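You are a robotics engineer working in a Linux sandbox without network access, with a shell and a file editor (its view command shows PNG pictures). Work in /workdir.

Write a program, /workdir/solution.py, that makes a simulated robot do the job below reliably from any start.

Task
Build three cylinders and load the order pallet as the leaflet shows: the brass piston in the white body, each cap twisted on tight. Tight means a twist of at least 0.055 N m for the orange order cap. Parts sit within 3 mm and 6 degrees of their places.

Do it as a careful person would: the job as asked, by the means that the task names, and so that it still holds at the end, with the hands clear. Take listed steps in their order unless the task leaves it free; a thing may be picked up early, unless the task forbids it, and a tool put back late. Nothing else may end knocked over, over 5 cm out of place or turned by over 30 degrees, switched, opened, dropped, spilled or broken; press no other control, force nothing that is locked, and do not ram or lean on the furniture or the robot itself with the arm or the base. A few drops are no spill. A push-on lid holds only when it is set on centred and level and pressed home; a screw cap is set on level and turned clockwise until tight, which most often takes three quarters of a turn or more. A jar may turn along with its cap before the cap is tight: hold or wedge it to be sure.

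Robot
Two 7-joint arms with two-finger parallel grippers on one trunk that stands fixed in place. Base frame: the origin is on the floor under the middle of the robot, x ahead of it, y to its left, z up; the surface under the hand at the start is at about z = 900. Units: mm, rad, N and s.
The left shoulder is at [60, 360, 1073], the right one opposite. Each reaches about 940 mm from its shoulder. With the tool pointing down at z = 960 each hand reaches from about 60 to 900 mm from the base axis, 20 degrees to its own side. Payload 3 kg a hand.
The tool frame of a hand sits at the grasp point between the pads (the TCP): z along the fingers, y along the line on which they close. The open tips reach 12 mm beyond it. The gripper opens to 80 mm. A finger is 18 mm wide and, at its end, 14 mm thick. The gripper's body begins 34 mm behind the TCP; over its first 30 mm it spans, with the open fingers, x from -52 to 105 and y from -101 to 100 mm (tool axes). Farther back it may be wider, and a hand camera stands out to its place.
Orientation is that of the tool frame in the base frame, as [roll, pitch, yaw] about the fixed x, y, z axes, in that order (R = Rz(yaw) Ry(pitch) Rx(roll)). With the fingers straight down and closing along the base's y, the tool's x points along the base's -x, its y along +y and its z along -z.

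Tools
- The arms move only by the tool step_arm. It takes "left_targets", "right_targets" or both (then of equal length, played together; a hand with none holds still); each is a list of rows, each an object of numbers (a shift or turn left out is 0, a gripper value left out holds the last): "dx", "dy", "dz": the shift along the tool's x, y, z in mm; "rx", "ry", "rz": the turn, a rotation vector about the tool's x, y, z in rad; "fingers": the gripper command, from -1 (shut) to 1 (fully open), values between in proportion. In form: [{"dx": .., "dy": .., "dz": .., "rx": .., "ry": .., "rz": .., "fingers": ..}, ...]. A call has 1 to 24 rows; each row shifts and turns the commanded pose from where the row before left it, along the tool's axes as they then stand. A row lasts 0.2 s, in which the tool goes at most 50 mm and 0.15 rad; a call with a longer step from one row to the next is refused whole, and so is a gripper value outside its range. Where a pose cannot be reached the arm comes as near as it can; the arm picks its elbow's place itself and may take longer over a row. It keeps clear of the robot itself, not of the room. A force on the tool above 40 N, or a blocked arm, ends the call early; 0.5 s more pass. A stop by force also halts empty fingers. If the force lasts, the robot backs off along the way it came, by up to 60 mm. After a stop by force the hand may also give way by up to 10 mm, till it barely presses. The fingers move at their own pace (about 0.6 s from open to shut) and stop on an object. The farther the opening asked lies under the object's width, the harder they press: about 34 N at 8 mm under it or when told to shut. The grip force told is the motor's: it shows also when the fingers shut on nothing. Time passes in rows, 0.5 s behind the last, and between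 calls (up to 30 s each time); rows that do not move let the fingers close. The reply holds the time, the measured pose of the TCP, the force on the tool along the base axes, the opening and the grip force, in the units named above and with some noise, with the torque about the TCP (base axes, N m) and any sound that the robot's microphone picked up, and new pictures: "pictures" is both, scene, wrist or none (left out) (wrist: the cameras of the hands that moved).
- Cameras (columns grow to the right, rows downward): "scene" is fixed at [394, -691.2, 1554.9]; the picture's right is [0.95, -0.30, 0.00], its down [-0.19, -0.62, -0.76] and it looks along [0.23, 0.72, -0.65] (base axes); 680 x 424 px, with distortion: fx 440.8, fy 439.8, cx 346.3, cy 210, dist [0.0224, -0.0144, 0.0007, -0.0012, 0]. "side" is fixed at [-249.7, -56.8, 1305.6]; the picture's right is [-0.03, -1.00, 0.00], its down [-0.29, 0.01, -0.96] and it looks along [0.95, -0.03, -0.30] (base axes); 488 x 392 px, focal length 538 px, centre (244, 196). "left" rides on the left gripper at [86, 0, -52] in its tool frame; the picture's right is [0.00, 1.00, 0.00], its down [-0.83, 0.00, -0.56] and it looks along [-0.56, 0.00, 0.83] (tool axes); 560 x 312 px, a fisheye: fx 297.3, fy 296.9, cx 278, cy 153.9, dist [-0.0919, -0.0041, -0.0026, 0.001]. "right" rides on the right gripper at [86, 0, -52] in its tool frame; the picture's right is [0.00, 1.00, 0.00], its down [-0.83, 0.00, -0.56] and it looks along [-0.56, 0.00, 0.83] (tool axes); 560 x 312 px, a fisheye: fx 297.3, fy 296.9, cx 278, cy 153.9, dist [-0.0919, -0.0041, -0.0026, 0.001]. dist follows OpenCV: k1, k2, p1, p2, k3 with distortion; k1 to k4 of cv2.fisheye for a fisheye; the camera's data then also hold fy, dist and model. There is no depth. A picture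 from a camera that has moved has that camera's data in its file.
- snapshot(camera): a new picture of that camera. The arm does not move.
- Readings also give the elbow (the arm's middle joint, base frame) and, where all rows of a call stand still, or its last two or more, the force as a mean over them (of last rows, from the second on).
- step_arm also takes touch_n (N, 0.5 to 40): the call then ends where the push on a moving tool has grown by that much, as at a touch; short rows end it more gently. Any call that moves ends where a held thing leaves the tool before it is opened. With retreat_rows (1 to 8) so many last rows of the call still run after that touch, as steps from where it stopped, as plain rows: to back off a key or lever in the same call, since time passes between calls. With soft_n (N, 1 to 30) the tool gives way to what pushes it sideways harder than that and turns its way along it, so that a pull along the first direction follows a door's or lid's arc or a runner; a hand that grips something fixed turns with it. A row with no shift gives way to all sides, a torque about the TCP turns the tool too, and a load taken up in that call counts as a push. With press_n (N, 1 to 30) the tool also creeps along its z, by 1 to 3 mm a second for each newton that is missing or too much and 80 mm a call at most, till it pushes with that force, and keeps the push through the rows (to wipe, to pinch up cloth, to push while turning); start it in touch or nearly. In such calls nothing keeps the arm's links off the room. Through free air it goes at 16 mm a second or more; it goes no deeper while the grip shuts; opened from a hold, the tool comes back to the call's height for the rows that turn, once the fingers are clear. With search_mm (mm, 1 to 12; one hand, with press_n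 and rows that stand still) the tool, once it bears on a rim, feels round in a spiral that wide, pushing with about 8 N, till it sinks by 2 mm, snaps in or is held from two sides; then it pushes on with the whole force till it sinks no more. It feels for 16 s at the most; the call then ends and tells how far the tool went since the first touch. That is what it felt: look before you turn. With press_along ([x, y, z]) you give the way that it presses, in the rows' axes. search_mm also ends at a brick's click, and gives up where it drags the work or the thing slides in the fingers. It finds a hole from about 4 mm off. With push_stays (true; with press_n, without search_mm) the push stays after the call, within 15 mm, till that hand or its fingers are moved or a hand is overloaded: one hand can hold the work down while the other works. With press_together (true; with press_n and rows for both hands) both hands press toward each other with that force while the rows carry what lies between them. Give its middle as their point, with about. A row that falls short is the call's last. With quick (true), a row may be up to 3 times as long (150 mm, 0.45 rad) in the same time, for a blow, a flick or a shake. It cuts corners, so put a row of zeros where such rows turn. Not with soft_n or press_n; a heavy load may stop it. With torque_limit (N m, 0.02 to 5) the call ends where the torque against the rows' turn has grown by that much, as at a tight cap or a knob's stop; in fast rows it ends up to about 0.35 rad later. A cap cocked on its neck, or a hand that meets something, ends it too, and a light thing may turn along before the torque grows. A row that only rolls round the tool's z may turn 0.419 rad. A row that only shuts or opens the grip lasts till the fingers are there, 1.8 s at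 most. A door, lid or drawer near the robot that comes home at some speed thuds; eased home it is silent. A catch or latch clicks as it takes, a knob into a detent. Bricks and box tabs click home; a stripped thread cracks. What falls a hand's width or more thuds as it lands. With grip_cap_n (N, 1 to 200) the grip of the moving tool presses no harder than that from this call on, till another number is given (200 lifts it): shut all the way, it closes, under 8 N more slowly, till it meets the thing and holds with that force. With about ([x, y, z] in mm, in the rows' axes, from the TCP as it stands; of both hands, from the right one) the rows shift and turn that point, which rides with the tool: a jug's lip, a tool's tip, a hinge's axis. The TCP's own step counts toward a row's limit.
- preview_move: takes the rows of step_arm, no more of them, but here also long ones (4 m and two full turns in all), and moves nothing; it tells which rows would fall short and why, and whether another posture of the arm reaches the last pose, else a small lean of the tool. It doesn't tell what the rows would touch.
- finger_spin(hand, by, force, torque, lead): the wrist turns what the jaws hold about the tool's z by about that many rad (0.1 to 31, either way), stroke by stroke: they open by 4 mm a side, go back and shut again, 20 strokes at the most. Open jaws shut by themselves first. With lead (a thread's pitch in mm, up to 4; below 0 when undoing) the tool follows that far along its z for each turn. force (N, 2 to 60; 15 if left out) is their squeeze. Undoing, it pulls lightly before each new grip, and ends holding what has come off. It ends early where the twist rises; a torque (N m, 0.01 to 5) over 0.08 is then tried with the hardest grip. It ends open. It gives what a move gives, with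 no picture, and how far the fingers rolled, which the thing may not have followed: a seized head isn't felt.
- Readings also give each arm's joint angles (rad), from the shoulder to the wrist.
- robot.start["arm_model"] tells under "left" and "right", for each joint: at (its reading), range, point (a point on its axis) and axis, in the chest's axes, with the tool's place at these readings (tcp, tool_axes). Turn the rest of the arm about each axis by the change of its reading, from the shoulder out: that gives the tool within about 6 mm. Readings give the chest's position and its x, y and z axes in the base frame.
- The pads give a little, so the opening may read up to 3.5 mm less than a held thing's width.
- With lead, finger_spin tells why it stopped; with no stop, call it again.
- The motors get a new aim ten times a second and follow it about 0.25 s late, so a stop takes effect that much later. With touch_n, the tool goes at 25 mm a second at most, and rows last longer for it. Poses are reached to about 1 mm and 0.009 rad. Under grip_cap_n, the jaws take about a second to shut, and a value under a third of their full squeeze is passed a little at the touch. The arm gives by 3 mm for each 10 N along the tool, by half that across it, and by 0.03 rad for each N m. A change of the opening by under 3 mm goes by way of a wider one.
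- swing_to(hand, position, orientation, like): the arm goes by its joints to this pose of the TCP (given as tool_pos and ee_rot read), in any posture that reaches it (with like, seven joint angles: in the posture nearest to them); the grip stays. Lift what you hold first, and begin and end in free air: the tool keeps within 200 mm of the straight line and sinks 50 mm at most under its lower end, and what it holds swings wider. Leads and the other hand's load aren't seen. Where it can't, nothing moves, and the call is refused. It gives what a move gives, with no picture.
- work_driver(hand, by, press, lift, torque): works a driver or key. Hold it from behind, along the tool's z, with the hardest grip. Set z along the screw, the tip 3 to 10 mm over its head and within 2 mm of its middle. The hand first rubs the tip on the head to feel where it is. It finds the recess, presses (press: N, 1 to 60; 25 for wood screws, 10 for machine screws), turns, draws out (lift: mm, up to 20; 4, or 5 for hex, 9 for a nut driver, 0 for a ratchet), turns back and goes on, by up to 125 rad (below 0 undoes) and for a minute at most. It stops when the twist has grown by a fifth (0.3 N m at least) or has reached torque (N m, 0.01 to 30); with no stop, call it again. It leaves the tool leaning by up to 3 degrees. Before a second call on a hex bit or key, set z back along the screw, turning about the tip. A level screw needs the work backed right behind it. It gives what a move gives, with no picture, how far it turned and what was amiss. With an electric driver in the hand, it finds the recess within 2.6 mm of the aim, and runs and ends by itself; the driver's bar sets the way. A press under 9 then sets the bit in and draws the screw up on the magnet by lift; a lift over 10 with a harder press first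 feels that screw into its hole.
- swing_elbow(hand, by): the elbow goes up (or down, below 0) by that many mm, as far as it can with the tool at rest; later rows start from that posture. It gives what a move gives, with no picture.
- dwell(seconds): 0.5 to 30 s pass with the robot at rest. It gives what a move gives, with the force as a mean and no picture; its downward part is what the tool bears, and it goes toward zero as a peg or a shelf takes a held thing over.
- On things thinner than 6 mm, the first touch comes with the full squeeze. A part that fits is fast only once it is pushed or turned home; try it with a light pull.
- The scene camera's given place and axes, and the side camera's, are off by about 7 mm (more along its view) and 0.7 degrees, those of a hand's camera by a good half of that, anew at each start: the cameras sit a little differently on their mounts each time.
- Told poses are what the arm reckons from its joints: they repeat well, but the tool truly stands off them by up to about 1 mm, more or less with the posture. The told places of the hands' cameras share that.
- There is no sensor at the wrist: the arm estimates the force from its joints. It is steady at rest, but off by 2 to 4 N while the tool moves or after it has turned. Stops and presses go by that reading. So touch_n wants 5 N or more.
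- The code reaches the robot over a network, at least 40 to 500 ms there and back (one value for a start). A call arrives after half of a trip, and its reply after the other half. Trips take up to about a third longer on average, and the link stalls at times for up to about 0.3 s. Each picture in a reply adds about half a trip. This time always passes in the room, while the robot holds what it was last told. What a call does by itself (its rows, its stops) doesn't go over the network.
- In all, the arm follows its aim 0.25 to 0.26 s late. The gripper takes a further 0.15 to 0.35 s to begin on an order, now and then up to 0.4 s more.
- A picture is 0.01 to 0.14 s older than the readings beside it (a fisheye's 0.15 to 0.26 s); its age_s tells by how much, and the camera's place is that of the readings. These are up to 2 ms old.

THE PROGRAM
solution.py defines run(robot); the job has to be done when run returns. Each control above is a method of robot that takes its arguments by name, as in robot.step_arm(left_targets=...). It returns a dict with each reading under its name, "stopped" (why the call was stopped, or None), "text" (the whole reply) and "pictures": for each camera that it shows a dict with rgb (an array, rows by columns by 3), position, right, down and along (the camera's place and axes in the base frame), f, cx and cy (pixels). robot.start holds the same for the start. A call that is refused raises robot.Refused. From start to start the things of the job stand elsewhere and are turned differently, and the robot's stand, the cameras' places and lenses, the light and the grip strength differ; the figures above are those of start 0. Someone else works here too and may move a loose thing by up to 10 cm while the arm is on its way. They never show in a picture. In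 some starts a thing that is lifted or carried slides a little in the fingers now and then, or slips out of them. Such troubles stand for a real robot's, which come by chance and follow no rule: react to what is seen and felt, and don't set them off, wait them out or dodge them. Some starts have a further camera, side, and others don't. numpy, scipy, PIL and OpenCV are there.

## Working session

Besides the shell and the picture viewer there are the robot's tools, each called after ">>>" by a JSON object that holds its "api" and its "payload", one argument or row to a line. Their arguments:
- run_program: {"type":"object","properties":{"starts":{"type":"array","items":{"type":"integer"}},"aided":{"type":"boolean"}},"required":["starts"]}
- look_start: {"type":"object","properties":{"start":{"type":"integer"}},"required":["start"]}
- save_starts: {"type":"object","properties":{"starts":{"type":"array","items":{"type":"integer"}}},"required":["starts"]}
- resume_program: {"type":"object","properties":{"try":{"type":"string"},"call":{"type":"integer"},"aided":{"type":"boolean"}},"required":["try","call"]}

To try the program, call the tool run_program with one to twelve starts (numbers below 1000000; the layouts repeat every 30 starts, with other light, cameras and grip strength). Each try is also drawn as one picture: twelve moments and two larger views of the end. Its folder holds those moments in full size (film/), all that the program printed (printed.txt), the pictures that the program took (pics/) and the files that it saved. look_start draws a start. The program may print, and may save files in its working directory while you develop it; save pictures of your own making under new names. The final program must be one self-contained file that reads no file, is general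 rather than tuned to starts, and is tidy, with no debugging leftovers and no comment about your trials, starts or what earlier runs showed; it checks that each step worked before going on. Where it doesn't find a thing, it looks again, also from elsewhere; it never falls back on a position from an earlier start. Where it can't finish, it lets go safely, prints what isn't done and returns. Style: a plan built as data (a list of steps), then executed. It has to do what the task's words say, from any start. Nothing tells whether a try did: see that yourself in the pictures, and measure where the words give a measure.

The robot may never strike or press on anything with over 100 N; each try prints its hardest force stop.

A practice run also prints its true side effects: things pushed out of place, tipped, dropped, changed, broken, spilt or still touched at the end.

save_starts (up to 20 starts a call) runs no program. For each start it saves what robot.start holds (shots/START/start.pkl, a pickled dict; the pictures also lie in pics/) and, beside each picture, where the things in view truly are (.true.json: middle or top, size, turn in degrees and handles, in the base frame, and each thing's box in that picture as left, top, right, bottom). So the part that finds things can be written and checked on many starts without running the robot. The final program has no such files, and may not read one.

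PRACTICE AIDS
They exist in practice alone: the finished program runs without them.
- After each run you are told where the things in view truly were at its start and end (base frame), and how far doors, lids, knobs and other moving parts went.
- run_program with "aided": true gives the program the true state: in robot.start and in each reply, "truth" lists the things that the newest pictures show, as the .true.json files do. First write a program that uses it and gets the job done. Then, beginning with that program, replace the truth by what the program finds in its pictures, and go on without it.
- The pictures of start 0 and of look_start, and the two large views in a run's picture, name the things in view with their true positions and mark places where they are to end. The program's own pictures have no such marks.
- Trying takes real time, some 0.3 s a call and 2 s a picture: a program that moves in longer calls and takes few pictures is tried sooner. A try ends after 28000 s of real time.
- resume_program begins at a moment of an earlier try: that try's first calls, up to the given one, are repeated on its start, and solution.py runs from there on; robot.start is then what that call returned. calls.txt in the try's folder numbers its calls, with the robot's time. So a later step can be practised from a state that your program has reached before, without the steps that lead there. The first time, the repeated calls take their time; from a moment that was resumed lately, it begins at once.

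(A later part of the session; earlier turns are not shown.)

```bash
cd /workdir; cat src/g2_hands.py
```

```text
# ---------------------------------------------------------------- handling the parts

HIGH_LOOK = 75.0
CAP_FLANGE = 4.3
HANDOVER_DEPTH = 7.5
GAUGE_SPOTS = [(0, 0), (0, 12), (0, -12), (14, 0), (-14, 0)]  # on the pallet's plate
PECKS = [(0, 0), (0, 0), (0.9, 0), (-0.9, 0)]  # where to try a hole, in the tool's axes
# Pressed down, a body is wedged in its pocket and turns along only under about twice the 0.055 N m of a
# tight cap.  The twist asked for lies above that figure by as much as its reading is unsteady.
WEDGING_PRESS, LEAST_PULLS, TIGHT_TWIST = 28, 6, 0.07


class Hands(Planner):
    """Picks parts up, sets them down and twists the caps."""

    def check(self, part, arm, views, radius):
        """Makes sure that a part is still where it was seen.  Only a calibrated camera may correct its pose."""
        view, blockers, exact = views[-1], self.things(part), arm in self.workers
        for tray in self.trays if exact and len(views) == 1 else ():
            pose, share = refine(tray.shape, tray.pose, [1, 1, 0, 0, 0, 0.005], views, self.things(tray))
            tray.pose = pose if share > SURE else tray.pose
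        if exact and (self.measure(part, views, radius) <= FAINT or shows_underside(part, views) != part.inverted):
            raise Gone(part)
        if visible_edges(part.shape, part.pose, view, blockers)[1] > 0.4:
            if search(part.shape, [part.pose], 1 if exact else 12, 1, [view], blockers, 2.5)[0] < FAINT:
                raise Gone(part)

    def approach(self, grasp):
        """Looks at the part twice on the way down, and ends with the open fingers round it."""
        arm, part = grasp.arm, grasp.part
        self.travel(arm, (part.pose @ grasp.grip).raised(HIGH_LOOK), opening=grasp.opening + 20, look=True)
        views = [arm.look()]
        self.check(part, arm, views, 7)
        tool = part.pose @ grasp.grip
        if self.rate(arm, tool, part.name, grasp.opening, self.cloud(part)) > grasp.cost + 4:
            return False
        over = part.cloud[:, 2].max() + finger_drop(tool.R) - tool.p[2] + 8
        arm.move(tool.raised(over + 8), opening=grasp.opening, look=True)
        views.append(arm.look())
        self.check(part, arm, views, 2)
        tool = part.pose @ grasp.grip
        arm.move(tool.raised(over))
        if arm.feel_down(tool) > 2.5:
            raise Gone(part)
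        if part.name == 'cap' and part.inverted:  # its flange is thin, and lies right on the floor
            arm.feel_down(tool.raised(-4), 1)
        return True

    def pick(self, grasp):
        """Grips a part and checks its width.  Gives up if a close look shows that this grasp does not suit."""
        arm, part = grasp.arm, grasp.part
        try:
            if not self.approach(grasp):
                return False
            held = arm.tool.inverse() @ part.pose
            if not KINDS[part.name].fits(arm.grip(0)):
                arm.grip(grasp.opening)
                raise Gone(part)
        except Setback:
            arm.reach.snags.append(part.pose @ grasp.grip)
            raise
        self.loose.remove(part)
        self.held = Thing(part.shape, held.moved([0, -held.p[1], 0]), part.name)  # the fingers have centred it
        return True

    def holds(self):
        return self.held is not None and self.active.opening > KINDS[self.held.name].width - 4

    def expect_held(self):
        if not self.holds():
            raise Setback(f'the {self.held.name} has slipped out')

    def hand_over(self):
        """Passes the held part to the other hand, which takes it by its far end and so turns it over."""
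        giver, held, kind = self.active, self.held, KINDS[self.held.name]
        taker = next(arm for arm in self.arms if arm is not giver)
        offer, take = self.meeting(giver, taker, held.cloud[:, 2].max() - HANDOVER_DEPTH + FINGER_TIP)
        self.travel(giver, offer.backed(MEETING_ROOM))
        self.bring(taker, take.backed(MEETING_ROOM), opening=kind.width + 22)
        giver.move(offer)
        self.expect_held()
        taker.move(take.backed(22))
        taker.go(take, step=4, touch_n=6)
        taken = math.dist(taker.tool.p, take.p) < 3 and kind.fits(taker.grip(0))
        if taken:
            self.active, self.held = taker, replace(held, pose=taker.tool.inverse() @ giver.tool @ held.pose)
        empty = giver if taken else taker
        empty.grip(kind.width + 22)
        empty.move(empty.tool.backed(MEETING_ROOM))
        self.active.move(self.active.tool.backed(MEETING_ROOM))
        if not taken:
            raise Setback(f'the other hand did not get hold of the {held.name}')

    def gauge(self, R):
        """Corrects the held part's pose in the hand, with the tool's axes at R; returns how far aside it was.

        One picture tells a direction well and a distance badly.  So the part is touched down on the pallet's
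        plate first, which tells how far it hangs out of the fingers.
        """
        arm, held, plate = self.active, self.held, self.pallet.pose
        tools = [Pose(plate([x, y, 0]) - R @ held.pose.p, R) for x, y in GAUGE_SPOTS]
        _, tool = self.best_setting(arm, held.name, tools, self.cloud(self.pallet))
        if tool is None:
            return 0
        self.travel(arm, tool.raised(32))
        self.expect_held()
        arm.feel_down(tool.raised(5))
        if abs(arm.touch(tool, 6)) > 5:
            raise Setback(f'the {held.name} has slid in the fingers')
        view = arm.look()
        known = (view.tool @ held.pose).at_height(plate.p[2])
        solid = held.name != 'spring'  # a coil's outline is vague, and one turn of it looks like the next
        _, pose = search(held.shape, [known], 5 * solid, 1, [view], self.loaded, 2.5)
        pose, held.score = refine(held.shape, pose, [2, 2 * solid, 0, 0, 0, 0], [view], self.loaded,
                                  frame=flat(*pose.p, view.tool.heading))
        if solid and held.score <= FAINT:
            raise Setback(f'the {held.name} sits badly in the fingers')
        held.pose = view.tool.inverse() @ (pose if held.score > FAINT else known)
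        if solid and held.score > 0.75:  # the part is truly midway between the fingers: the camera sits aside
            aside = 0.25 * held.pose.p[1]
            arm.mount[0] -= aside
            held.pose = held.pose.moved([0, -aside, 0])
        return gap(view.tool(held.pose.p), known.p)

    def measure_mouth(self, pocket, view, *blockers):
        """Corrects the poses of the pallet and of the body in this pocket from a close view."""
        known, place = self.pallet.pose, np.array([*POCKETS[pocket], 0])
        others = [known.turned(angle, known(place)) for angle in span(-0.08, 0.08, 0.02)]
        pose, share = track(PALLET, known, [2, 2, 2, 0, 0, 0.02], others, 7, view, [*self.loaded, *blockers])
        if share < 0.45:
            raise Setback('the pallet is not where it was')
        self.set_pallet(view.level(pose, place, known.p[2]))
        self.pallet.score = share
        if self.stacks[pocket]:
            body, *inside = self.stacks[pocket]
            others = [part for part in self.loaded if part is not body and (part not in inside or part.name == 'cap')]
            seat = self.pallet.pose @ flat(*POCKETS[pocket], -POCKET_DEPTH)
            pose, body.score = refine(body.shape, seat, [1, 1, 1, 0, 0, 0], [view], [self.pallet, *others, *blockers])
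            pose = view.level(pose, UP * body.shape.height, seat.p[2] + body.shape.height)
            body.pose = pose if body.score > FAINT else seat

    def place(self, pocket):
        """Lowers the held part into the pocket, or into the body that stands there, and lets go."""
        arm, held, kind = self.active, self.held, KINDS[self.held.name]
        _, tool = self.pocket_setting(arm, held.name, held.pose, pocket)
        if tool is None:
            raise Setback('its place cannot be reached')

        def over(height):
            return Pose(self.mouth(pocket) + UP * height - tool.R @ held.pose.p, tool.R)

        def depth():
            self.expect_held()
            return over(0).p[2] - arm.tool.p[2]

        for tried, (x, y) in enumerate(PECKS):
            if self.gauge(tool.R) > 2 and tried:
                raise Setback(f'the {held.name} has turned in the fingers')
            self.travel(arm, over(11), look=True)
            self.expect_held()
            self.measure_mouth(pocket, arm.look(), Thing(held.shape, arm.tool @ held.pose))
            tips = (tool.R @ ([0, 0, FINGER_TIP] - held.pose.p))[2]
            aside, deepest = tool.R @ [x, y, 0] * [1, 1, 0], min(kind.sink + 1.5, tips - 0.7)
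            arm.feel_down(over(2).moved(aside), 2.5)
            arm.feel_down(over(-deepest).moved(aside), 1)
            if 1 < depth() < min(kind.sink, deepest) - 1.2:  # past the rim, but held up
                arm.feel_down(over(-deepest).moved(aside), 1)
            if depth() > kind.entered:
                return self.let_go()
        arm.press(8, [], search_mm=3)
        if depth() < kind.entered:
            raise Setback(f'the {held.name} does not go in')
        arm.press(1)
        return self.let_go()

    def let_go(self):
        """Opens the hand, lifts it and looks at what it left."""
        arm, self.held = self.active, None
        arm.grip(arm.opening + 10)
        arm.move(arm.tool.raised(50), look=True)
        return arm.look()

    def put_down(self, pocket=None):
        """Stands the held part on a tray, where it can best be taken on to pocket."""
        arm, held, cloud, options = self.active, self.held, self.cloud(), []
        for spot in self.free_spots():
            cost, tool = self.tray_setting(arm, held.name, held.pose, spot, cloud)
            if tool is not None:
                part = Thing(held.shape, Pose(spot), held.name)
                options.append((cost + (min(self.direct_grasp(part, pocket).cost, 20) if pocket else 0), tool, part))
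            if options and options[-1][0] < 1.5 or len(options) > 8 and min(o[0] for o in options) < 20:
                break
        if not options:
            raise Setback('there is no room on the trays')
        _, tool, part = min(options, key=lambda option: option[0])
        self.travel(arm, tool.raised(22))
        arm.feel_down(tool.raised(-0.3), 2)
        view = self.let_go()
        if arm in self.workers:
            part = self.match(part.name, part.pose.p, [view], 12)
        self.loose.append(part)

    def evidence(self, part, pocket, view):
        """How surely a view shows this part in its place, from 0 to 1."""
        if part.name == 'spring':
            return coil_evidence(self.stacks[pocket][0], view)
        if 'piston' in part.name:
            return view.at(view.layer(part.shape.tone), part.pose(spokes(8) * 2 + UP * part.shape.height)).mean()
        if part.name == 'cap':  # whether it is seated is felt later
            return search(part.shape, [part.pose, part.pose.raised(CAP_FLANGE)], 6, 1, [view], self.loaded)[0]
        return search(part.shape, [part.pose], 2, 0.5, [view], [self.pallet, *self.loaded])[0]

    def confirm(self, name, pocket, view=None, least=0.45):
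        """Looks, from other sides too if need be, whether the part is in its place, and notes it there if so."""
        for side in (None, *SIDES):
            if side is not None:
                view = self.look_at(self.mouth(pocket) + 12 * UP, 160, self.pallet.pose.heading + side)
            if view is not None:
                self.measure_mouth(pocket, view, self.seated(name, pocket))
                part = self.seated(name, pocket)
                evidence = self.evidence(part, pocket, view)
                if evidence > least:
                    self.stacks[pocket].append(part)
                    return True
        return False

    def grip_cap(self, pocket):
        """Feels whether a cap is seated in its body, and grips its rim; returns the arm and how often it can pull."""
        body, cap = self.stacks[pocket][0], self.stacks[pocket][-1]
        arm, tool, pulls = self.best_stroke(pocket)
        grip = Pose(cap.pose.p).inverse() @ tool
        self.travel(arm, tool.raised(40), opening=60, look=True)
        self.measure_mouth(pocket, arm.look())
        cap.pose = self.seated('cap', pocket).pose
        tool = (cap.pose @ grip).at_height(cap.pose.p[2] + cap.shape.height + finger_drop(tool.R))
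        arm.move(tool.raised(14), opening=0)
        raised = arm.touch(tool, 5)
        if raised > 1.2:
            arm.press(20)
            arm.press(1)
            raised = arm.touch(tool, 5)
        if raised < -2.2:
            self.uncap(pocket)
            raise Setback('there is no cap on the body')
        arm.move(tool.raised(raised + 8), opening=54, look=True)
        view, felt = arm.look(), cap.pose.raised(raised)
        _, pose = search(cap.shape, [felt], 6 if raised > 2.2 else 1, 1, [view], [body], 2.5)
        pose, cap.score = refine(cap.shape, pose, [1, 1, 0, 0, 0, 0], [view], [body])
        tool = (pose @ grip).at_height(self.mouth(pocket)[2] + min(raised, 1) + 1.1 - FINGER_TIP * tool.R[2, 2])
        if arm.feel_down(tool, 3) > 1.2 or not KINDS['cap'].fits(arm.grip(0)):
            raise Setback('the cap could not be gripped')
        if raised > 2.2:
            self.held = replace(self.uncap(pocket), pose=arm.tool.inverse() @ pose)
            raise Setback('the cap is not seated in its body')
        return arm, pulls

    def uncap(self, pocket):
        """Strikes a cap off the record of a body."""
        self.twists[pocket].clear()
        return self.stacks[pocket].pop()

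    def is_tight(self, pocket):
        """Whether a cap has been turned well past the end of its thread, with enough twist at the last."""
        twists = self.twists[pocket]
        return len(twists) >= LEAST_PULLS and np.mean(twists[-4:]) > TIGHT_TWIST

    def tighten(self, pocket):
        """One clockwise stroke on a cap, which ends once the cap is tight."""
        arm, pulls = self.grip_cap(pocket)
        height = arm.tool.p[2]
        force = min(WEDGING_PRESS, 0.95 * float(arm.read('grip_force')))  # weak fingers would slide down the rim
        try:
            arm.press(0.7 * force)
            for _ in range(pulls):
                twist = arm.twist(PULL, force)
                if abs(arm.tool.p[2] - height) > 5 or not KINDS['cap'].fits(arm.opening):
                    raise Setback('the fingers have slipped on the cap')
                self.twists[pocket].append(twist)
                if self.is_tight(pocket):
                    break
        finally:
            arm.press(1)
        self.let_go()
```

```bash
cd /workdir; cat src/b1_vision.py
```

```text
# ---------------------------------------------------------------- pictures

# hue and its tolerance in degrees, least and most saturation
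COLOURS = {
    'red': (1, 10, 0.40, 9), 'orange': (20, 9, 0.55, 9), 'brass': (45, 14, 0.27, 0.80),
    'yellow': (46, 11, 0.64, 9), 'beige': (39, 16, 0.18, 0.62),
    'green': (137, 40, 0.25, 9), 'blue': (-139, 28, 0.42, 9),
}
CHROMA = np.array([[1, -0.5, -0.5], [0, 0.866, -0.866]], np.float32)


def ramp(x, width):
    return np.clip(0.5 + x / width, 0, 1)


def white_balance(rgb):
    """Channel gains that make most of a picture grey."""
    pixels = rgb[::4, ::4].reshape(-1, 3).astype(np.float32)
    pixels = pixels[(pixels.min(1) > 25) & (pixels.max(1) < 250)]
    if len(pixels) < 100:
        return np.ones(3, np.float32)
    return 1 / np.median(pixels / pixels.mean(1, keepdims=True), axis=0)


class View:
    """A picture, its camera, and the things known to block its sight."""

    def __init__(self, picture, balance=None):
        self.lens = {key: picture.get(key) for key in ('f', 'fy', 'cx', 'cy', 'dist', 'model')}
        self.rgb = picture['rgb'].astype(np.float32) * (white_balance(picture['rgb']) if balance is None else balance)
        u, _, v = np.linalg.svd(np.array([picture['right'], picture['down'], picture['along']], float).T)
        self.told = self.camera = Pose(np.array(picture['position'], float), u @ v)
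        self.blockers, self.layers = [], {}

    def project(self, points, camera=None):
        q, lens = (camera or self.camera).local(points), self.lens
        r = np.hypot(q[..., 0], q[..., 1]) + 1e-9
        if lens['model'] == 'fisheye':
            angle, k = np.minimum(np.arctan2(r, q[..., 2]), 1.5), lens['dist']
            a2 = angle * angle
            scale = angle * (1 + a2 * (k[0] + a2 * (k[1] + a2 * (k[2] + a2 * k[3])))) / r
        else:
            scale = 1 / np.maximum(q[..., 2], r / 3)
            if lens['dist'] is not None:
                a2 = np.minimum((r * scale) ** 2, 1)
                scale = scale * (1 + a2 * (lens['dist'][0] + a2 * lens['dist'][1]))
        return np.stack([lens['f'] * scale * q[..., 0] + lens['cx'],
                         (lens['fy'] or lens['f']) * scale * q[..., 1] + lens['cy']], -1)

    def shows(self, pixels, border=5):
        height, width = self.rgb.shape[:2]
        x, y = pixels[..., 0], pixels[..., 1]
        inside = (x > border) & (x < width - border) & (y > border) & (y < height - border)
        if self.lens['model'] == 'fisheye':
            inside &= np.hypot(x - self.lens['cx'], y - self.lens['cy']) < 0.92 * self.lens['f']
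        return inside

    def sees(self, points, blockers=()):
        seen = self.shows(self.project(points))
        for blocker in (*self.blockers, *blockers):
            seen &= ~blocker.hides(self.camera.p, points)
        return seen

    def at(self, image, points):
        """What an image of this view holds at these points of the room."""
        return sample(image, self.project(points)[None])[0]

    def level(self, pose, point, z):
        """The pose moved along the line of sight to one of its points, until that is at height z."""
        point = pose(point)
        way = point - self.camera.p
        return pose.moved(way * (z - point[2]) / way[2])

    def layer(self, tone, linear=False):
        """How much each pixel has this tone; a linear layer keeps blurred edges in their true place."""
        if (tone, linear) not in self.layers:
            self.layers[tone, linear] = self.make_layer(tone, linear).astype(np.float32)
        return self.layers[tone, linear]

    def make_layer(self, tone, linear):
        if tone not in COLOURS:
            grey, sign = self.rgb.mean(2), -1 if tone == 'dark' else 1
            return sign * (grey if linear else 2.5 * np.log(cv2.GaussianBlur(grey, (0, 0), 0.6) + 12))
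        hue, tolerance, least, most = COLOURS[tone]
        along = np.array([math.cos(math.radians(hue)), math.sin(math.radians(hue))], np.float32)
        if linear:
            return self.rgb @ (along @ CHROMA)
        smooth = cv2.GaussianBlur(self.rgb, (0, 0), 0.7)
        chroma = smooth @ CHROMA.T
        strength, aside = chroma @ along, np.abs(chroma @ [-along[1], along[0]])
        saturation = strength / (smooth.mean(2) + 4)
        return (ramp(tolerance - np.degrees(np.arctan2(aside, strength)), 0.6 * tolerance)
                * ramp(saturation - least, 0.6 * least) * ramp(most - saturation, 0.15))


def sample(image, pixels):
    shape = pixels.shape[:-1]
    rows = pixels.reshape(shape[0], -1, 2).astype(np.float32)
    values = cv2.remap(image, rows, None, cv2.INTER_LINEAR, borderMode=cv2.BORDER_REPLICATE)
    return values.reshape(shape + image.shape[2:])


# ---------------------------------------------------------------- shapes

def facing(points, tangents, outward, eye):
    """Edge points with tangents so directed that the edge's own tone lies on one side in every picture."""
    side = np.sign((np.cross(tangents, outward) * (points - eye)).sum(1))
    return points, tangents * side[:, None]


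def ring(x, y, z, radius, count):
    """A level circle as points, tangents and outward directions; a radius below 0 turns it inside out."""
    out = spokes(count)
    return [x, y, z] + abs(radius) * out, np.cross(UP, out), math.copysign(1, radius) * out


def line(a, b, outward, step):
    count = max(3, round(math.dist(a, b) / step))
    points = np.linspace(a, b, 2 * count + 1)[1::2]
    return points, np.tile(unit(np.subtract(b, a)), (count, 1)), np.tile(np.asarray(outward, float), (count, 1))


def rectangle(x0, x1, y0, y1, z, step, corner=1.5):
    return [line([x0, y0 + corner, z], [x0, y1 - corner, z], [-1, 0, 0], step),
            line([x1, y0 + corner, z], [x1, y1 - corner, z], [1, 0, 0], step),
            line([x0 + corner, y0, z], [x1 - corner, y0, z], [0, -1, 0], step),
            line([x0 + corner, y1, z], [x1 - corner, y1, z], [0, 1, 0], step)]


def joined(pieces):
    return [np.vstack(arrays) for arrays in zip(*pieces)]


class Drawing:
    """Fixed edges by tone, the boxes that block sight, and points of the surface."""

    def __init__(self, strokes, boxes, cloud):
        self.strokes = {tone: joined(pieces) for tone, pieces in strokes.items()}
        self.boxes, self.cloud = np.array(boxes, float), cloud

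    def edges(self, eye):
        return [(tone, *facing(*stroke, eye)) for tone, stroke in self.strokes.items()]

    def hides(self, eye, points):
        hidden = np.zeros(len(points), bool)
        for low, high in self.boxes:
            hidden |= box_hides(eye, points, low, high)
        return hidden


class Lathe:
    """A stack of bevelled cylinders (radius, bottom, top) of one tone, with rings (radius, height) on top."""

    def __init__(self, tone, stack, rings=(), bevel=0.2):
        self.tone, self.stack, self.rings, self.bevel = tone, stack, rings, bevel
        self.radius, self.height = max(c[0] for c in stack), stack[-1][2]
        self.cloud = np.vstack([spokes(max(6, round(1.5 * r))) * r + UP * z for radius, bottom, top in stack
                                for r in span(radius, 0, 7) for z in ((bottom, top) if r == radius else (top,))])

    def hides(self, eye, points, margin=1.0, skip=None):
        hidden = np.zeros(len(points), bool)
        for index, (radius, bottom, top) in enumerate(self.stack):
            if index != skip:
                hidden |= cylinder_hides(eye, points, radius + margin, bottom - margin, top + margin)
        return hidden

    def silhouette(self, eye):
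        pieces = []
        for index, (radius, bottom, top) in enumerate(self.stack):
            own = []
            for z, up in ((bottom + self.bevel, -1), (top - self.bevel, 1)):
                points, tangents, out = ring(0, 0, z, radius, int(12 + 1.8 * radius))
                keep = ((out * (eye - points)).sum(1) > 0) != (up * (eye[2] - z) > 0)
                own.append((points[keep], tangents[keep], out[keep] + up * UP))
            distance = math.hypot(eye[0], eye[1])
            for side in (-1, 1) if distance > 1.5 * radius else ():
                angle = math.atan2(eye[1], eye[0]) + side * math.acos(radius / distance)
                out = np.array([math.cos(angle), math.sin(angle), 0])
                own.append(line(radius * out + UP * bottom, radius * out + UP * top, out, 2.5))
            points, tangents, out = joined(own)
            free = ~self.hides(eye, eye + 2 * (points - eye), 0.6, skip=index)
            pieces.append((points[free], tangents[free], out[free]))
        return joined(pieces)

    def edges(self, eye):
        found = [(self.tone, *facing(*self.silhouette(eye), eye))]
        if self.rings and eye[2] > self.height + 0.25 * math.hypot(eye[0], eye[1]):
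            circles = joined([ring(0, 0, z, r, int(8 + 1.4 * abs(r))) for r, z in self.rings])
            found.append(('light', *facing(*circles, eye)))
        return found


@dataclass(eq=False)
class Thing:
    shape: object
    pose: Pose
    name: str = ''
    score: float = 0.0

    def hides(self, eye, points):
        return self.shape.hides(self.pose.local(eye), self.pose.local(points))

    @property
    def cloud(self):
        return self.pose(self.shape.cloud)

    @property
    def fallen(self):
        return self.pose.lean > 0.5

    @property
    def inverted(self):
        return self.pose.axis[2] < -0.7

    @property
    def middle(self):
        return self.pose(UP * self.shape.height / 2)


# ---------------------------------------------------------------- fitting shapes to pictures

def visible_edges(shape, pose, view, blockers):
    """The edges that this view should show, in the shape's frame, and their share of all edges."""
    edges, total = [], 0
    for tone, points, tangents in shape.edges(pose.local(view.camera.p)):
        seen = view.sees(pose(points), blockers)
        total += len(points)
        if seen.any():
            edges.append((tone, points[seen], tangents[seen]))
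    return edges, sum(len(edge[1]) for edge in edges) / max(total, 1)


def pixels_and_normals(view, points, tangents):
    pixels = view.project(points)
    along = unit(view.project(points + 0.2 * tangents) - pixels)
    return pixels, np.stack([-along[..., 1], along[..., 0]], -1)


def contrast(shape, pose, shifts, views, blockers=(), reach=1.6):
    """How well the views show the shape's edges, from -1 to 1, for each shift of the pose."""
    total, count = np.zeros(len(shifts)), 0
    for view in views:
        for tone, points, tangents in visible_edges(shape, pose, view, blockers)[0]:
            pixels, normals = pixels_and_normals(view, pose(points) + shifts[:, None], tangents @ pose.R.T)
            layer = view.layer(tone)
            step = sample(layer, pixels - reach * normals) - sample(layer, pixels + reach * normals)
            total += (np.tanh(2 * step) * view.shows(pixels)).sum(1)
            count += len(points)
    return total / max(count, 20)


def search(shape, poses, radius, step, views, blockers=(), reach=1.6):
    """The best of these poses, each shifted sideways by up to radius, with its contrast."""
    offsets = np.arange(-(radius // step), radius // step + 1) * step
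    shifts, best = grid(offsets, offsets, [0]), (-1.0, poses[0])
    for pose in poses:
        scores = contrast(shape, pose, shifts, views, blockers, reach)
        if scores.max() > best[0]:
            best = scores.max(), pose.moved(shifts[scores.argmax()])
    return best


def find_edges(shape, pose, view, blockers, reach):
    """Looks across each expected edge: the points found, their pixels and normals, and how many were sought."""
    steps, found, sought = np.arange(-reach - 2, reach + 2.1, 0.5), [], 0
    for tone, points, tangents in visible_edges(shape, pose, view, blockers)[0]:
        pixels, normals = pixels_and_normals(view, pose(points), tangents @ pose.R.T)
        across = pixels[:, None] + steps[:, None] * normals[:, None]
        slope = -2 * gaussian_filter1d(sample(view.layer(tone, True), across), 1.4, axis=1, order=1)
        slope /= sample(view.layer('light', True), across).mean(1, keepdims=True) + 20
        if tone == 'white':  # its shaded side may be darker than what lies behind it
            slope = np.abs(slope)
        rows, peak = np.arange(len(points)), 4 + slope[:, 4:-4].argmax(1)
        before, at, after = (slope[rows, peak + k] for k in (-1, 0, 1))
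        offset = steps[peak] + 0.25 * (before - after) / np.minimum(before - 2 * at + after, -1e-6)
        good = (at > 0.025) & (at >= before) & (at >= after)
        if tone in COLOURS:
            good &= sample(view.layer(tone), pixels + (offset[:, None] - 2) * normals) > 0.3
        found.append((points[good], (pixels + offset[:, None] * normals)[good], normals[good]))
        sought += len(points)
    return (*(joined(found) if found else (np.zeros((0, 3)), np.zeros((0, 2)), np.zeros((0, 2)))), sought)


def misses(view, pose, marks, camera=None):
    points, pixels, normals, _ = marks
    return ((view.project(pose(points), camera) - pixels) * normals).sum(1)


def solve(errors, x, spread, scale):
    """Robust least squares on pixel errors; each unknown is drawn toward 0 within its spread."""
    free = spread > 0

    def residuals(y):
        full = np.zeros(len(x))
        full[free] = y * spread[free]
        e = errors(full)
        return np.concatenate([np.sign(e) * scale * np.sqrt(np.log1p((e / scale) ** 2)), y])

    result = np.zeros(len(x))
    result[free] = least_squares(residuals, x[free] / spread[free], max_nfev=12, xtol=1e-3).x * spread[free]
    return result


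def refine(shape, pose, spread, views, blockers=(), reaches=(4, 2.5, 2), frame=None):
    """The pose that fits the edges best, and the share of the edges that lie where it puts them.

    spread tells how far the pose may be off along and about the axes of frame.
    """
    frame, x = frame or pose, np.zeros(6)
    offset = frame.inverse() @ pose
    for reach in reaches:
        marks = [find_edges(shape, frame.nudged(x) @ offset, view, blockers, reach) for view in views]

        def errors(y):
            tried = frame.nudged(y) @ offset
            return np.concatenate([misses(view, tried, m) for view, m in zip(views, marks)])

        x = solve(errors, x, np.asarray(spread, float), reach / 3)
    return frame.nudged(x) @ offset, (np.abs(errors(x)) < 1.1).sum() / max(sum(m[3] for m in marks), 20)


def track(shape, pose, spread, others, radius, view, blockers=(), frame=None):
    """Refines a pose; if it fits badly, also the best of some other poses, each shifted by up to radius."""
    fits = [refine(shape, pose, spread, [view], blockers, (6, 3, 2), frame)]
    if fits[0][1] < 0.7:
        _, pose = search(shape, others, radius, 1, [view], blockers, 2.5)
        fits.append(refine(shape, pose, spread, [view], blockers, (4, 3, 2), frame))
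    return fits[-1] if fits[-1][1] > fits[0][1] + 0.08 else fits[0]
```

```bash
cd /workdir; cat tools/ed.py tools/lib.py tools/ev.py; cat exp/full.py exp/drop.py exp/par.py exp/f1.py src/z_dev.py; ls; ls runs* | tail -30
```

```text
def sub(f,a,b,n=1):
    f='/workdir/src/'+f
    s=open(f).read(); assert s.count(a)>=1,(f,a); open(f,'w').write(s.replace(a,b) if n==0 else s.replace(a,b,n))
def between(f,a,b,new):
    f='/workdir/src/'+f
    s=open(f).read(); i=s.index(a); j=s.index(b,i) if b else len(s); open(f,'w').write(s[:i]+new+s[j:])
import sys,glob,os,time,pickle,json; sys.path.insert(0,'/workdir/tools')
from truth import things,start
from mont import mont,lab
exec(''.join(open(f).read() for f in sorted(glob.glob('/workdir/src/[a-y]*.py'))))
np.set_printoptions(precision=2,suppress=True,linewidth=170)
def loadpic(f):
    f=f[:-4] if f.endswith('.png') else f
    d=json.load(open(f+'.json')); d['rgb']=cv2.imread(f+'.png')[...,::-1].copy(); return d
def canvas(view,k=3):
    im=np.clip(view.rgb[...,::-1]*(150/max(60,np.percentile(view.rgb,80))),0,255).astype(np.uint8)
    return cv2.resize(im,None,fx=k,fy=k,interpolation=cv2.INTER_CUBIC)
def draw(im,view,shape,pose,k=3,col=(255,0,255),blockers=()):
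    for tone,P,T in visible_edges(shape,pose,view,blockers)[0]:
        for q in view.project(pose(P)): cv2.circle(im,tuple(int(round(v)) for v in (q+.5)*k-.5),1,col,-1)
def crop(im,view,p,r,k=3):
    q=((view.project(np.asarray(p))+.5)*k).astype(int); return cv2.getRectSubPix(im,(2*r,2*r),tuple(map(float,q)))[::-1,::-1].copy()
def truepallet(s):
    s%=30
    p=[t for t in things(s) if t['name']=='order pallet']
    p=p[0] if p else {'centre':{13:(653,-136),15:(583,-136)}[s],'yaw':135}
    return flat(*p['centre'][:2],940.7,math.radians(p['yaw']+180))
def loadrun(pat):
    r=(f"/workdir/runs/{pat}" if os.path.isdir(f"/workdir/runs/{pat}") else sorted(glob.glob(f"/workdir/runs/{pat}*"))[-1]); D=pickle.load(open(r+'/log.pkl','rb')); D['dir']=r; return D
def mkview(e):
    p=dict(e['pic']); p['rgb']=cv2.imdecode(e['png'],1); v=View(p,e.get('balance'))
    v.told=v.told.moved(-e['shift']); v.camera=v.told.nudged(e['mount']); v.tool=Pose(*e['tool']); v.blockers.append(Fingers(v.tool,e['opening'])); v.e=e
    return v
def calls(D,a,b,h=None):
    for i,(n,k,r) in enumerate(D['log'][a-1:b],a):
        hh=h or ('left' if 'left_targets' in k else 'right')
        if hh+'_tool_pos' not in r: print(i,n); continue
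        print(i,n[:5],hh[0],len(k.get(hh+'_targets',[])),{x:y for x,y in k.items() if 'targets' not in x and y!='none'},'t%.1f'%r['clock'],r[hh+'_tool_pos'],r[hh+'_contact_force'],r[hh+'_ft_torque'][2],r[hh+'_gripper_width'],r[hh+'_grip_force'],(r['stopped'] or '')[:18])
NAMES={'blue':'blue body','white':'white body','green':'green body','data':'data carrier','brass':'brass piston','red':'red piston','black':'spring','orange':'cap'}
def tl(x): return (x['things'] if isinstance(x,dict) else x) or []
def mkcell(D):
    c=Cell.__new__(Cell); c.site=Pose(*D['site']); c.table=c.site.p[2]; c.pallet=Thing(PALLET,c.site.raised(PALLET_HEIGHT)); c.easel=Thing(EASEL,c.site@flat(130,35,0)); c.trays=[];c.fixtures=[];c.loose=[];c.loaded=[]; return c
class FakeRobot:
    def __init__(s,n): s.start=start(n%30)
def simcell(s):
    """A Hands with the true layout of start s."""
    c=Hands(FakeRobot(s)); c.workers=c.arms; P=truepallet(s).at_height(941); c.set_pallet(P); c.site=P.at_height(900)
    T=things(s%30); g=lambda n:([t for t in T if t['name']==n]+[None])[0]
    def frame(n,u,v):
        t=g(n); 
        if not t: return c.site@flat(u,v,0)
        h=math.radians(t['yaw']+90); h=P.heading+wrap(2*(h-P.heading))/2
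        return flat(*t['centre'][:2],900,h)
    c.easel=Thing(EASEL,frame('order leaflet',236,40)@flat(-96.5,0,0))
    c.trays=[Thing(PARTS_TRAY,frame('order parts tray',10,-206)),Thing(BODY_TRAY,frame('order body tray',10,168))]
    c.fixtures=c.trays+[Thing(KEY_SET,frame('hex key set',117,54))]
    for t in T:
        if t['size'][0]<45:
            n=NAMES[t['name'].split()[0]]; sh=KINDS[n].shape
            pose=flat(*t['centre'][:2],t['foot_top_z'][0])
            if t['tilt']>45: pose=resting(sh,pose.p,spokes(12)[1])
            c.loose.append(Thing(sh,pose,n))
    if gap(c.arms[1].reach.shoulder,P.p)>800: c.workers=c.arms[:1]
    return c
def statecell(D,st):
    c=Hands.__new__(Hands); T=lambda t:Thing(KINDS[t[0]].shape,Pose(t[1],t[2]),t[0])
    c.site=Pose(*D['site']); c.table=st['table']; c.pallet=Thing(PALLET,Pose(*st['pallet'][1:])); c.easel=Thing(EASEL,Pose(*st['easel'][1:]))
    c.fixtures=[Thing(PARTS_TRAY if a else BODY_TRAY if b else KEY_SET,Pose(p,R)) for a,b,p,R in st['fixtures']]; c.trays=[t for t in c.fixtures if t.shape is not KEY_SET]
    c.doubtful=[]; c.loose=[T(t) for t in st['loose']]; c.stacks={k:[T(t) for t in v] for k,v in st['stacks'].items()}; c.held=st['held'] and T(st['held']); return c
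def stateat(D,v,tag=None):
    L=[s for s in D['state'] if s['v']<=v and (tag is None or s['tag']==tag)]; return L[-1]
import sys,glob,re
# compact event list of a run
for run in sorted(glob.glob('/workdir/runs/%s*'%sys.argv[1])):
    print('==',run.split('/')[-1]); last=None; n=0; call=''
    for l in open(run+'/printed.txt').read().split('\n'):
        m=re.match(r'\s*#(\d+)',l)
        if m: call=m.group(1)
        o=None
        if 'DROP' in l: o='DROP '+l.split('DROP')[1]
        elif l.startswith('setback'): o='  ! '+re.sub(r'stopped in row \d+ ','',l[9:])[:95] if 'on purpose' not in l else None
        elif l.startswith(('BUG','not done','done','END')): o=l[:200]
        elif 'put_down:' in l or 'hand_over:' in l: o='  '+l.split(None,1)[1][:70]
        if o:
            if o==last: n+=1; continue
            if n: print('      x%d'%(n+1))
            print(call,o); last=o; n=0
def _truth(robot):
    T=robot.last.get('truth') or []; return (T['things'] if isinstance(T,dict) else T)
def _near(robot,p,r=25):
    return ' | '.join('%s %s y%d t%d z%s'%(t['name'].split()[0],[int(v) for v in t['centre'][:2]],t['yaw'],t['tilt'],[int(v) for v in t['foot_top_z']]) for t in _truth(robot) if t['size'][0]<45 and gap(t['centre'],p)<r)
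def trace(cls,name,after=None,before=None):
    f=getattr(cls,name)
    def g(s,*a,**k):
        R=s.robot
        if before: print('#%d t%.0f %s>'%(len(R.log),R.last['clock'],name),before(s,*a,**k))
        try: r=f(s,*a,**k)
        except Setback as e:
            print('#%d   %s raised %s'%(len(R.log),name,str(e)[:80])); raise
        if after: print('#%d   %s:'%(len(R.log),name),after(s,r,*a,**k))
        return r
    setattr(cls,name,g)
STATE=[]
def _snap(s,tag,v,**k):
    P=lambda t:(t.name,t.pose.p,t.pose.R)
    STATE.append(dict(tag=tag,v=v,pallet=P(s.pallet),stacks={a:[P(t) for t in b] for a,b in s.stacks.items()},loose=[P(t) for t in s.loose],held=s.held and P(s.held),easel=P(s.easel),fixtures=[(t.shape is PARTS_TRAY,t.shape is BODY_TRAY,t.pose.p,t.pose.R) for t in s.fixtures],table=s.table,**k)); return ''
def _tl(s,t): return 'h%d p%.2f'%(math.degrees(wrap(t.heading-s.site.heading)),-t.R[2,0])
def _held(s): return 'held %s ax %s sh%.2f'%(s.held.pose.p,s.held.pose.axis[:2]*57.3,s.held.score) if s.held else 'gave up'
def _pl(s,L): return [(p.name,round(float(p.score),2),*map(int,s.site.local(p.middle)[:2]))+(('L%d'%math.degrees(p.pose.lean),) if p.fallen else ()) for p in L]
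trace(Cell,'set_up',lambda s,r:[(a.name,a.mount[:3],np.degrees(a.mount[3:]),a.shift) for a in s.workers]+[s.pallet.pose.p])
trace(Scout,'survey',lambda s,r,n:str(_pl(s,s.loose))+' missing %s'%dict(s.missing(n))+_snap(s,'survey',len(VIEWS)))
trace(Scout,'seek',lambda s,r,*a:str(_pl(s,s.loose[-1:]))+_snap(s,'seek',len(VIEWS)))
trace(Scout,'verify',lambda s,r,p:'%s %s'%(r,_pl(s,[p])))
trace(Hands,'pick',lambda s,r,g:'w%.1f '%g.arm.opening+_held(s),lambda s,g:'%s %s at %s cost %.1f %s open %.0f'%(g.arm.name,g.part.name,s.site.local(g.part.pose.p),g.cost,_tl(s,g.part.pose@g.grip),g.opening))
trace(Scout,'measure',lambda s,r,p,v,rad:'v%d %.2f %s lean %.0f  T %s'%(v[-1].index,r,p.pose.p,math.degrees(p.pose.lean),_near(s.robot,p.pose.p))+_snap(s,'measure',v[-1].index,part=(p.name,p.pose.p,p.pose.R)))
trace(Hands,'gauge',lambda s,r,R:'v%d aside %.1f '%(len(VIEWS)-1,r)+_held(s)+' w%.1f'%s.active.opening+_snap(s,'gauge',len(VIEWS)-1))
trace(Hands,'measure_mouth',lambda s,r,k,v,*b:'v%d pallet %s %.2f sh%.2f'%(v.index,s.pallet.pose.p[:2],math.degrees(s.pallet.pose.heading),s.pallet.score)+(' body %s sh%.2f'%(s.pallet.pose.local(s.stacks[k][0].pose.p)[:2]-POCKETS[k],s.stacks[k][0].score) if s.stacks[k] else '')+' '+_tl(s,v.tool)+_snap(s,'mouth',v.index,pocket=k))
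trace(Hands,'place',lambda s,r,k:'v%d T %s'%(r.index,_near(s.robot,s.mouth(k))))
trace(Hands,'evidence',lambda s,r,p,k,v:'v%d %s %s %.2f'%(v.index,p.name,k,r)+_snap(s,'evidence',v.index,pocket=k,name=p.name))
trace(Hands,'put_down',lambda s,r,*a:'%s'%_pl(s,s.loose[-1:]))
trace(Hands,'grip_cap',lambda s,r,k:'%s pulls %d w%.1f %s z %.1f'%(r[0].name,r[1],r[0].opening,_tl(s,r[0].tool),r[0].tool.p[2]))
trace(Hands,'tighten',lambda s,r,k:'%s %s T %s'%(s.is_tight(k),np.array(s.twists[k]),_near(s.robot,s.mouth(k))))
trace(Arm,'feel_down',lambda s,r,g,*a,**k:'short %.1f err %s F %s'%(r,(s.tool.R.T@(s.tool([0,0,24])-g([0,0,24])))[:2],s.read('contact_force')))
trace(Arm,'twist',lambda s,r,a,p:'%.2f z %.1f w%.1f F %s'%(r,s.tool.p[2],s.opening,s.read('contact_force')))
_rows=Arm.rows
def rows(s,r,**k):
    x=_rows(s,r,**k)
    if 'search_mm' in k: print('#%d   SEARCH'%len(s.robot.log),[l[:70] for l in s.reply['text'].split('\n') if not l.startswith(('left','right','chest','clock'))])
    if k.get('press_n')==1: print('#%d   eased z %.1f F %s'%(len(s.robot.log),s.tool.p[2],s.read('contact_force')))
    return x
Arm.rows=rows
_recover=Job.recover
def recover(s):
    import traceback
    if not isinstance(s.setback,Setback): print('BUG',''.join(traceback.format_exception(s.setback))[-900:])
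    _recover(s)
Job.recover=recover
def run(robot):
    import traceback
    robot=Logged(robot); job=Job(robot)
    try: job.carry_out()
    except Exception: print('BUG',traceback.format_exc())
    print('END t',robot.last['clock'],len(robot.log))
    c=job.cell
    dump(robot,site=c.site and (c.site.p,c.site.R),state=STATE)
trace(Hands,'hand_over',lambda s,r:'%s w%.1f '%(s.active.name,s.active.opening)+_held(s))
def restore(robot,run,call):
    """A Job with the state that a logged run had at this call (hand empty)."""
    D=pickle.load(open('/workdir/runs/%s/log.pkl'%run,'rb')); n=int(run.split('start')[1])
    S=pickle.load(open('/workdir/shots/%d/start.pkl'%(n%30),'rb'))
    for k in ('arm_model','chest position','chest axes'): robot.start.setdefault(k,S[k])
    robot.start.setdefault('pictures',{})
    robot=Logged(robot); job=Job(robot); c=job.cell
    V=[v for v in D['views'] if v['call']<=call]
    for a in c.arms:
        e=[v for v in V if v['arm']==a.name][-1]; a.mount=e['mount'].copy(); a.shift_frame(e['shift']); a.balance=e['balance']
        if a.mount.any(): c.workers.append(a)
    c.active=[a for a in c.arms if a.name==V[-1]['arm']][0]
    st=[s for s in D['state'] if s['v']<len(V) or s['v']==len(V) and s['tag'] in ('survey','seek')][-1]
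    T=lambda t:Thing(KINDS[t[0]].shape,Pose(t[1],t[2]),t[0])
    c.site=Pose(*D['site']); c.table=st['table']; c.pallet=Thing(PALLET,Pose(*st['pallet'][1:])); c.easel=Thing(EASEL,Pose(*st['easel'][1:]))
    c.fixtures=[Thing(PARTS_TRAY if a else BODY_TRAY if b else KEY_SET,Pose(p,R)) for a,b,p,R in st['fixtures']]; c.trays=[t for t in c.fixtures if t.shape is not KEY_SET]
    c.loose=[T(t) for t in st['loose']]; c.stacks={k:[T(t) for t in v] for k,v in st['stacks'].items()}
    if st['tag']=='evidence': c.stacks[st['pocket']].append(c.seated(st['name'],st['pocket']))
    print('restored',st['tag'],[p.name for p in c.loose],{k:len(v) for k,v in c.stacks.items()})
    return robot,job
def finish(robot,job):
    print('END t',robot.last['clock'],len(robot.log))
    c=job.cell
    dump(robot,site=c.site and (c.site.p,c.site.R),state=STATE)
# stress test: the fingers open during the first carry of some parts
import random
RNG=random.Random()
DROPS={}
_pick=Hands.pick
def pick(s,g):
    ok=_pick(s,g)
    key=(g.part.name,len(s.loaded))
    if ok and key not in DROPS:
        DROPS[key]=RNG.random()<CHANCE.get(g.part.name.split()[-1],0)
        s.sabotage=DROPS[key]
    return ok
Hands.pick=pick
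_bring=Cell.bring
def bring(s,arm,goal,opening=None,look=False):
    if getattr(s,'sabotage',False) and s.held:
        s.sabotage=False
        R=s.route(arm,goal); k=RNG.randint(2,len(R))
        arm.follow(R[:k]); at=s.site.local(arm.tool.p)
        arm.follow(R[k:k+4] or [arm.aim],opening=arm.opening+5); arm.grip(0)
        print('#%d DROP %s at %s'%(len(s.robot.log),s.held.name,at))
        raise Setback('dropped on purpose')
    _bring(s,arm,goal,opening,look)
Cell.bring=bring
_run=run
def run(robot):
    RNG.seed(int(1000*robot.start['pictures']['left']['position'][0])+SEED); _run(robot)
SEED=1
CHANCE={'body':0.25,'piston':0.4,'spring':0.6,'cap':0.8,'carrier':0.5}
def run(robot):
    import traceback
    robot,job=restore(robot,'024_start13',CALL); c=job.cell
    _grip=Arm.grip
    def grip(s,o):
        r=_grip(s,o)
        if abs(s.tool.axis[2])<0.5:
            print('   level grip',s.name,r,s.read('contact_force'),s.read('joint angles'),s.read('elbow'))
            robot.snapshot(camera='scene'); s.look()
        return r
    Arm.grip=grip
    try:
        for name in ('cap','blue body','data carrier'):
            parts=[p for p in c.loose if p.name==name]
            while not c.pick(cheapest([c.direct_grasp(p,'blue') for p in parts])): pass
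            c.hand_over(); c.put_down()
            p=c.loose[-1]; v=c.look_at(p.middle,160,c.site.heading); print('view',v.index,_near(robot,p.middle),ribbed(v,p))
    except Exception: print('BUG',traceback.format_exc())
    finish(robot,job)

# ---- development only
import pickle, time, sys
np.set_printoptions(precision=2, suppress=True, linewidth=170)
class Logged:
    def __init__(s, robot):
        s.r = robot; s.start = robot.start; s.Refused = robot.Refused; s.log = []; s.last = robot.start
        for h in ('left','right'):
            if h not in s.start['pictures']: s.start['pictures'][h]=robot.snapshot(camera=h)['pictures'][h]
    def __getattr__(s, name):
        def call(**k):
            r = getattr(s.r, name)(**k)
            if 'clock' in r and 'left_tool_pos' in r: s.last = r
            e = {a: b for a, b in r.items() if a != 'pictures'}
            e['pictures'] = {c: {a: b for a, b in p.items() if a != 'rgb'} for c, p in (r.get('pictures') or {}).items()}
            s.log.append((name, k, e))
            if r.get('stopped') and 'changed by as much' not in r['stopped'] and 'torque grew' not in r['stopped']: print('   #%d stopped: %s' % (len(s.log), r['stopped'][:110]))
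            return r
        return call
VIEWS = []
_view = Arm.view
def _logged_view(self, picture):
    v = _view(self, picture)
    f = sys._getframe(2); names = []
    while f and len(names) < 3: names.append(f.f_code.co_name); f = f.f_back
    v.index = len(VIEWS)
    VIEWS.append(dict(png=cv2.imencode('.png', picture['rgb'])[1], pic={a: b for a, b in picture.items() if a != 'rgb'}, arm=self.name, mount=self.mount.copy(), shift=self.shift.copy(),
                      tool=(self.tool.p, self.tool.R), opening=self.opening, tag=names, call=len(self.robot.log), balance=self.balance, truth=self.robot.last.get('truth')))
    return v
Arm.view = _logged_view
def dump(robot, **extra):
    pickle.dump(dict(log=robot.log, views=VIEWS, **extra), open('log.pkl', 'wb'))
    print('\n' * 3000)
exp
pics
runs
shots
solution.py
src
start0
tools
022_start12
022_start15
022_start19
022_start2
022_start23
022_start26
022_start8
023_start1
023_start2
023_start26
023_start42
024_start11
024_start13
024_start14
024_start17
024_start18
024_start20
024_start21
024_start22
024_start4
024_start5
024_start6
024_start9
025_start13
026_start16
026_start2
026_start24
026_start25
026_start28
026_start29
```

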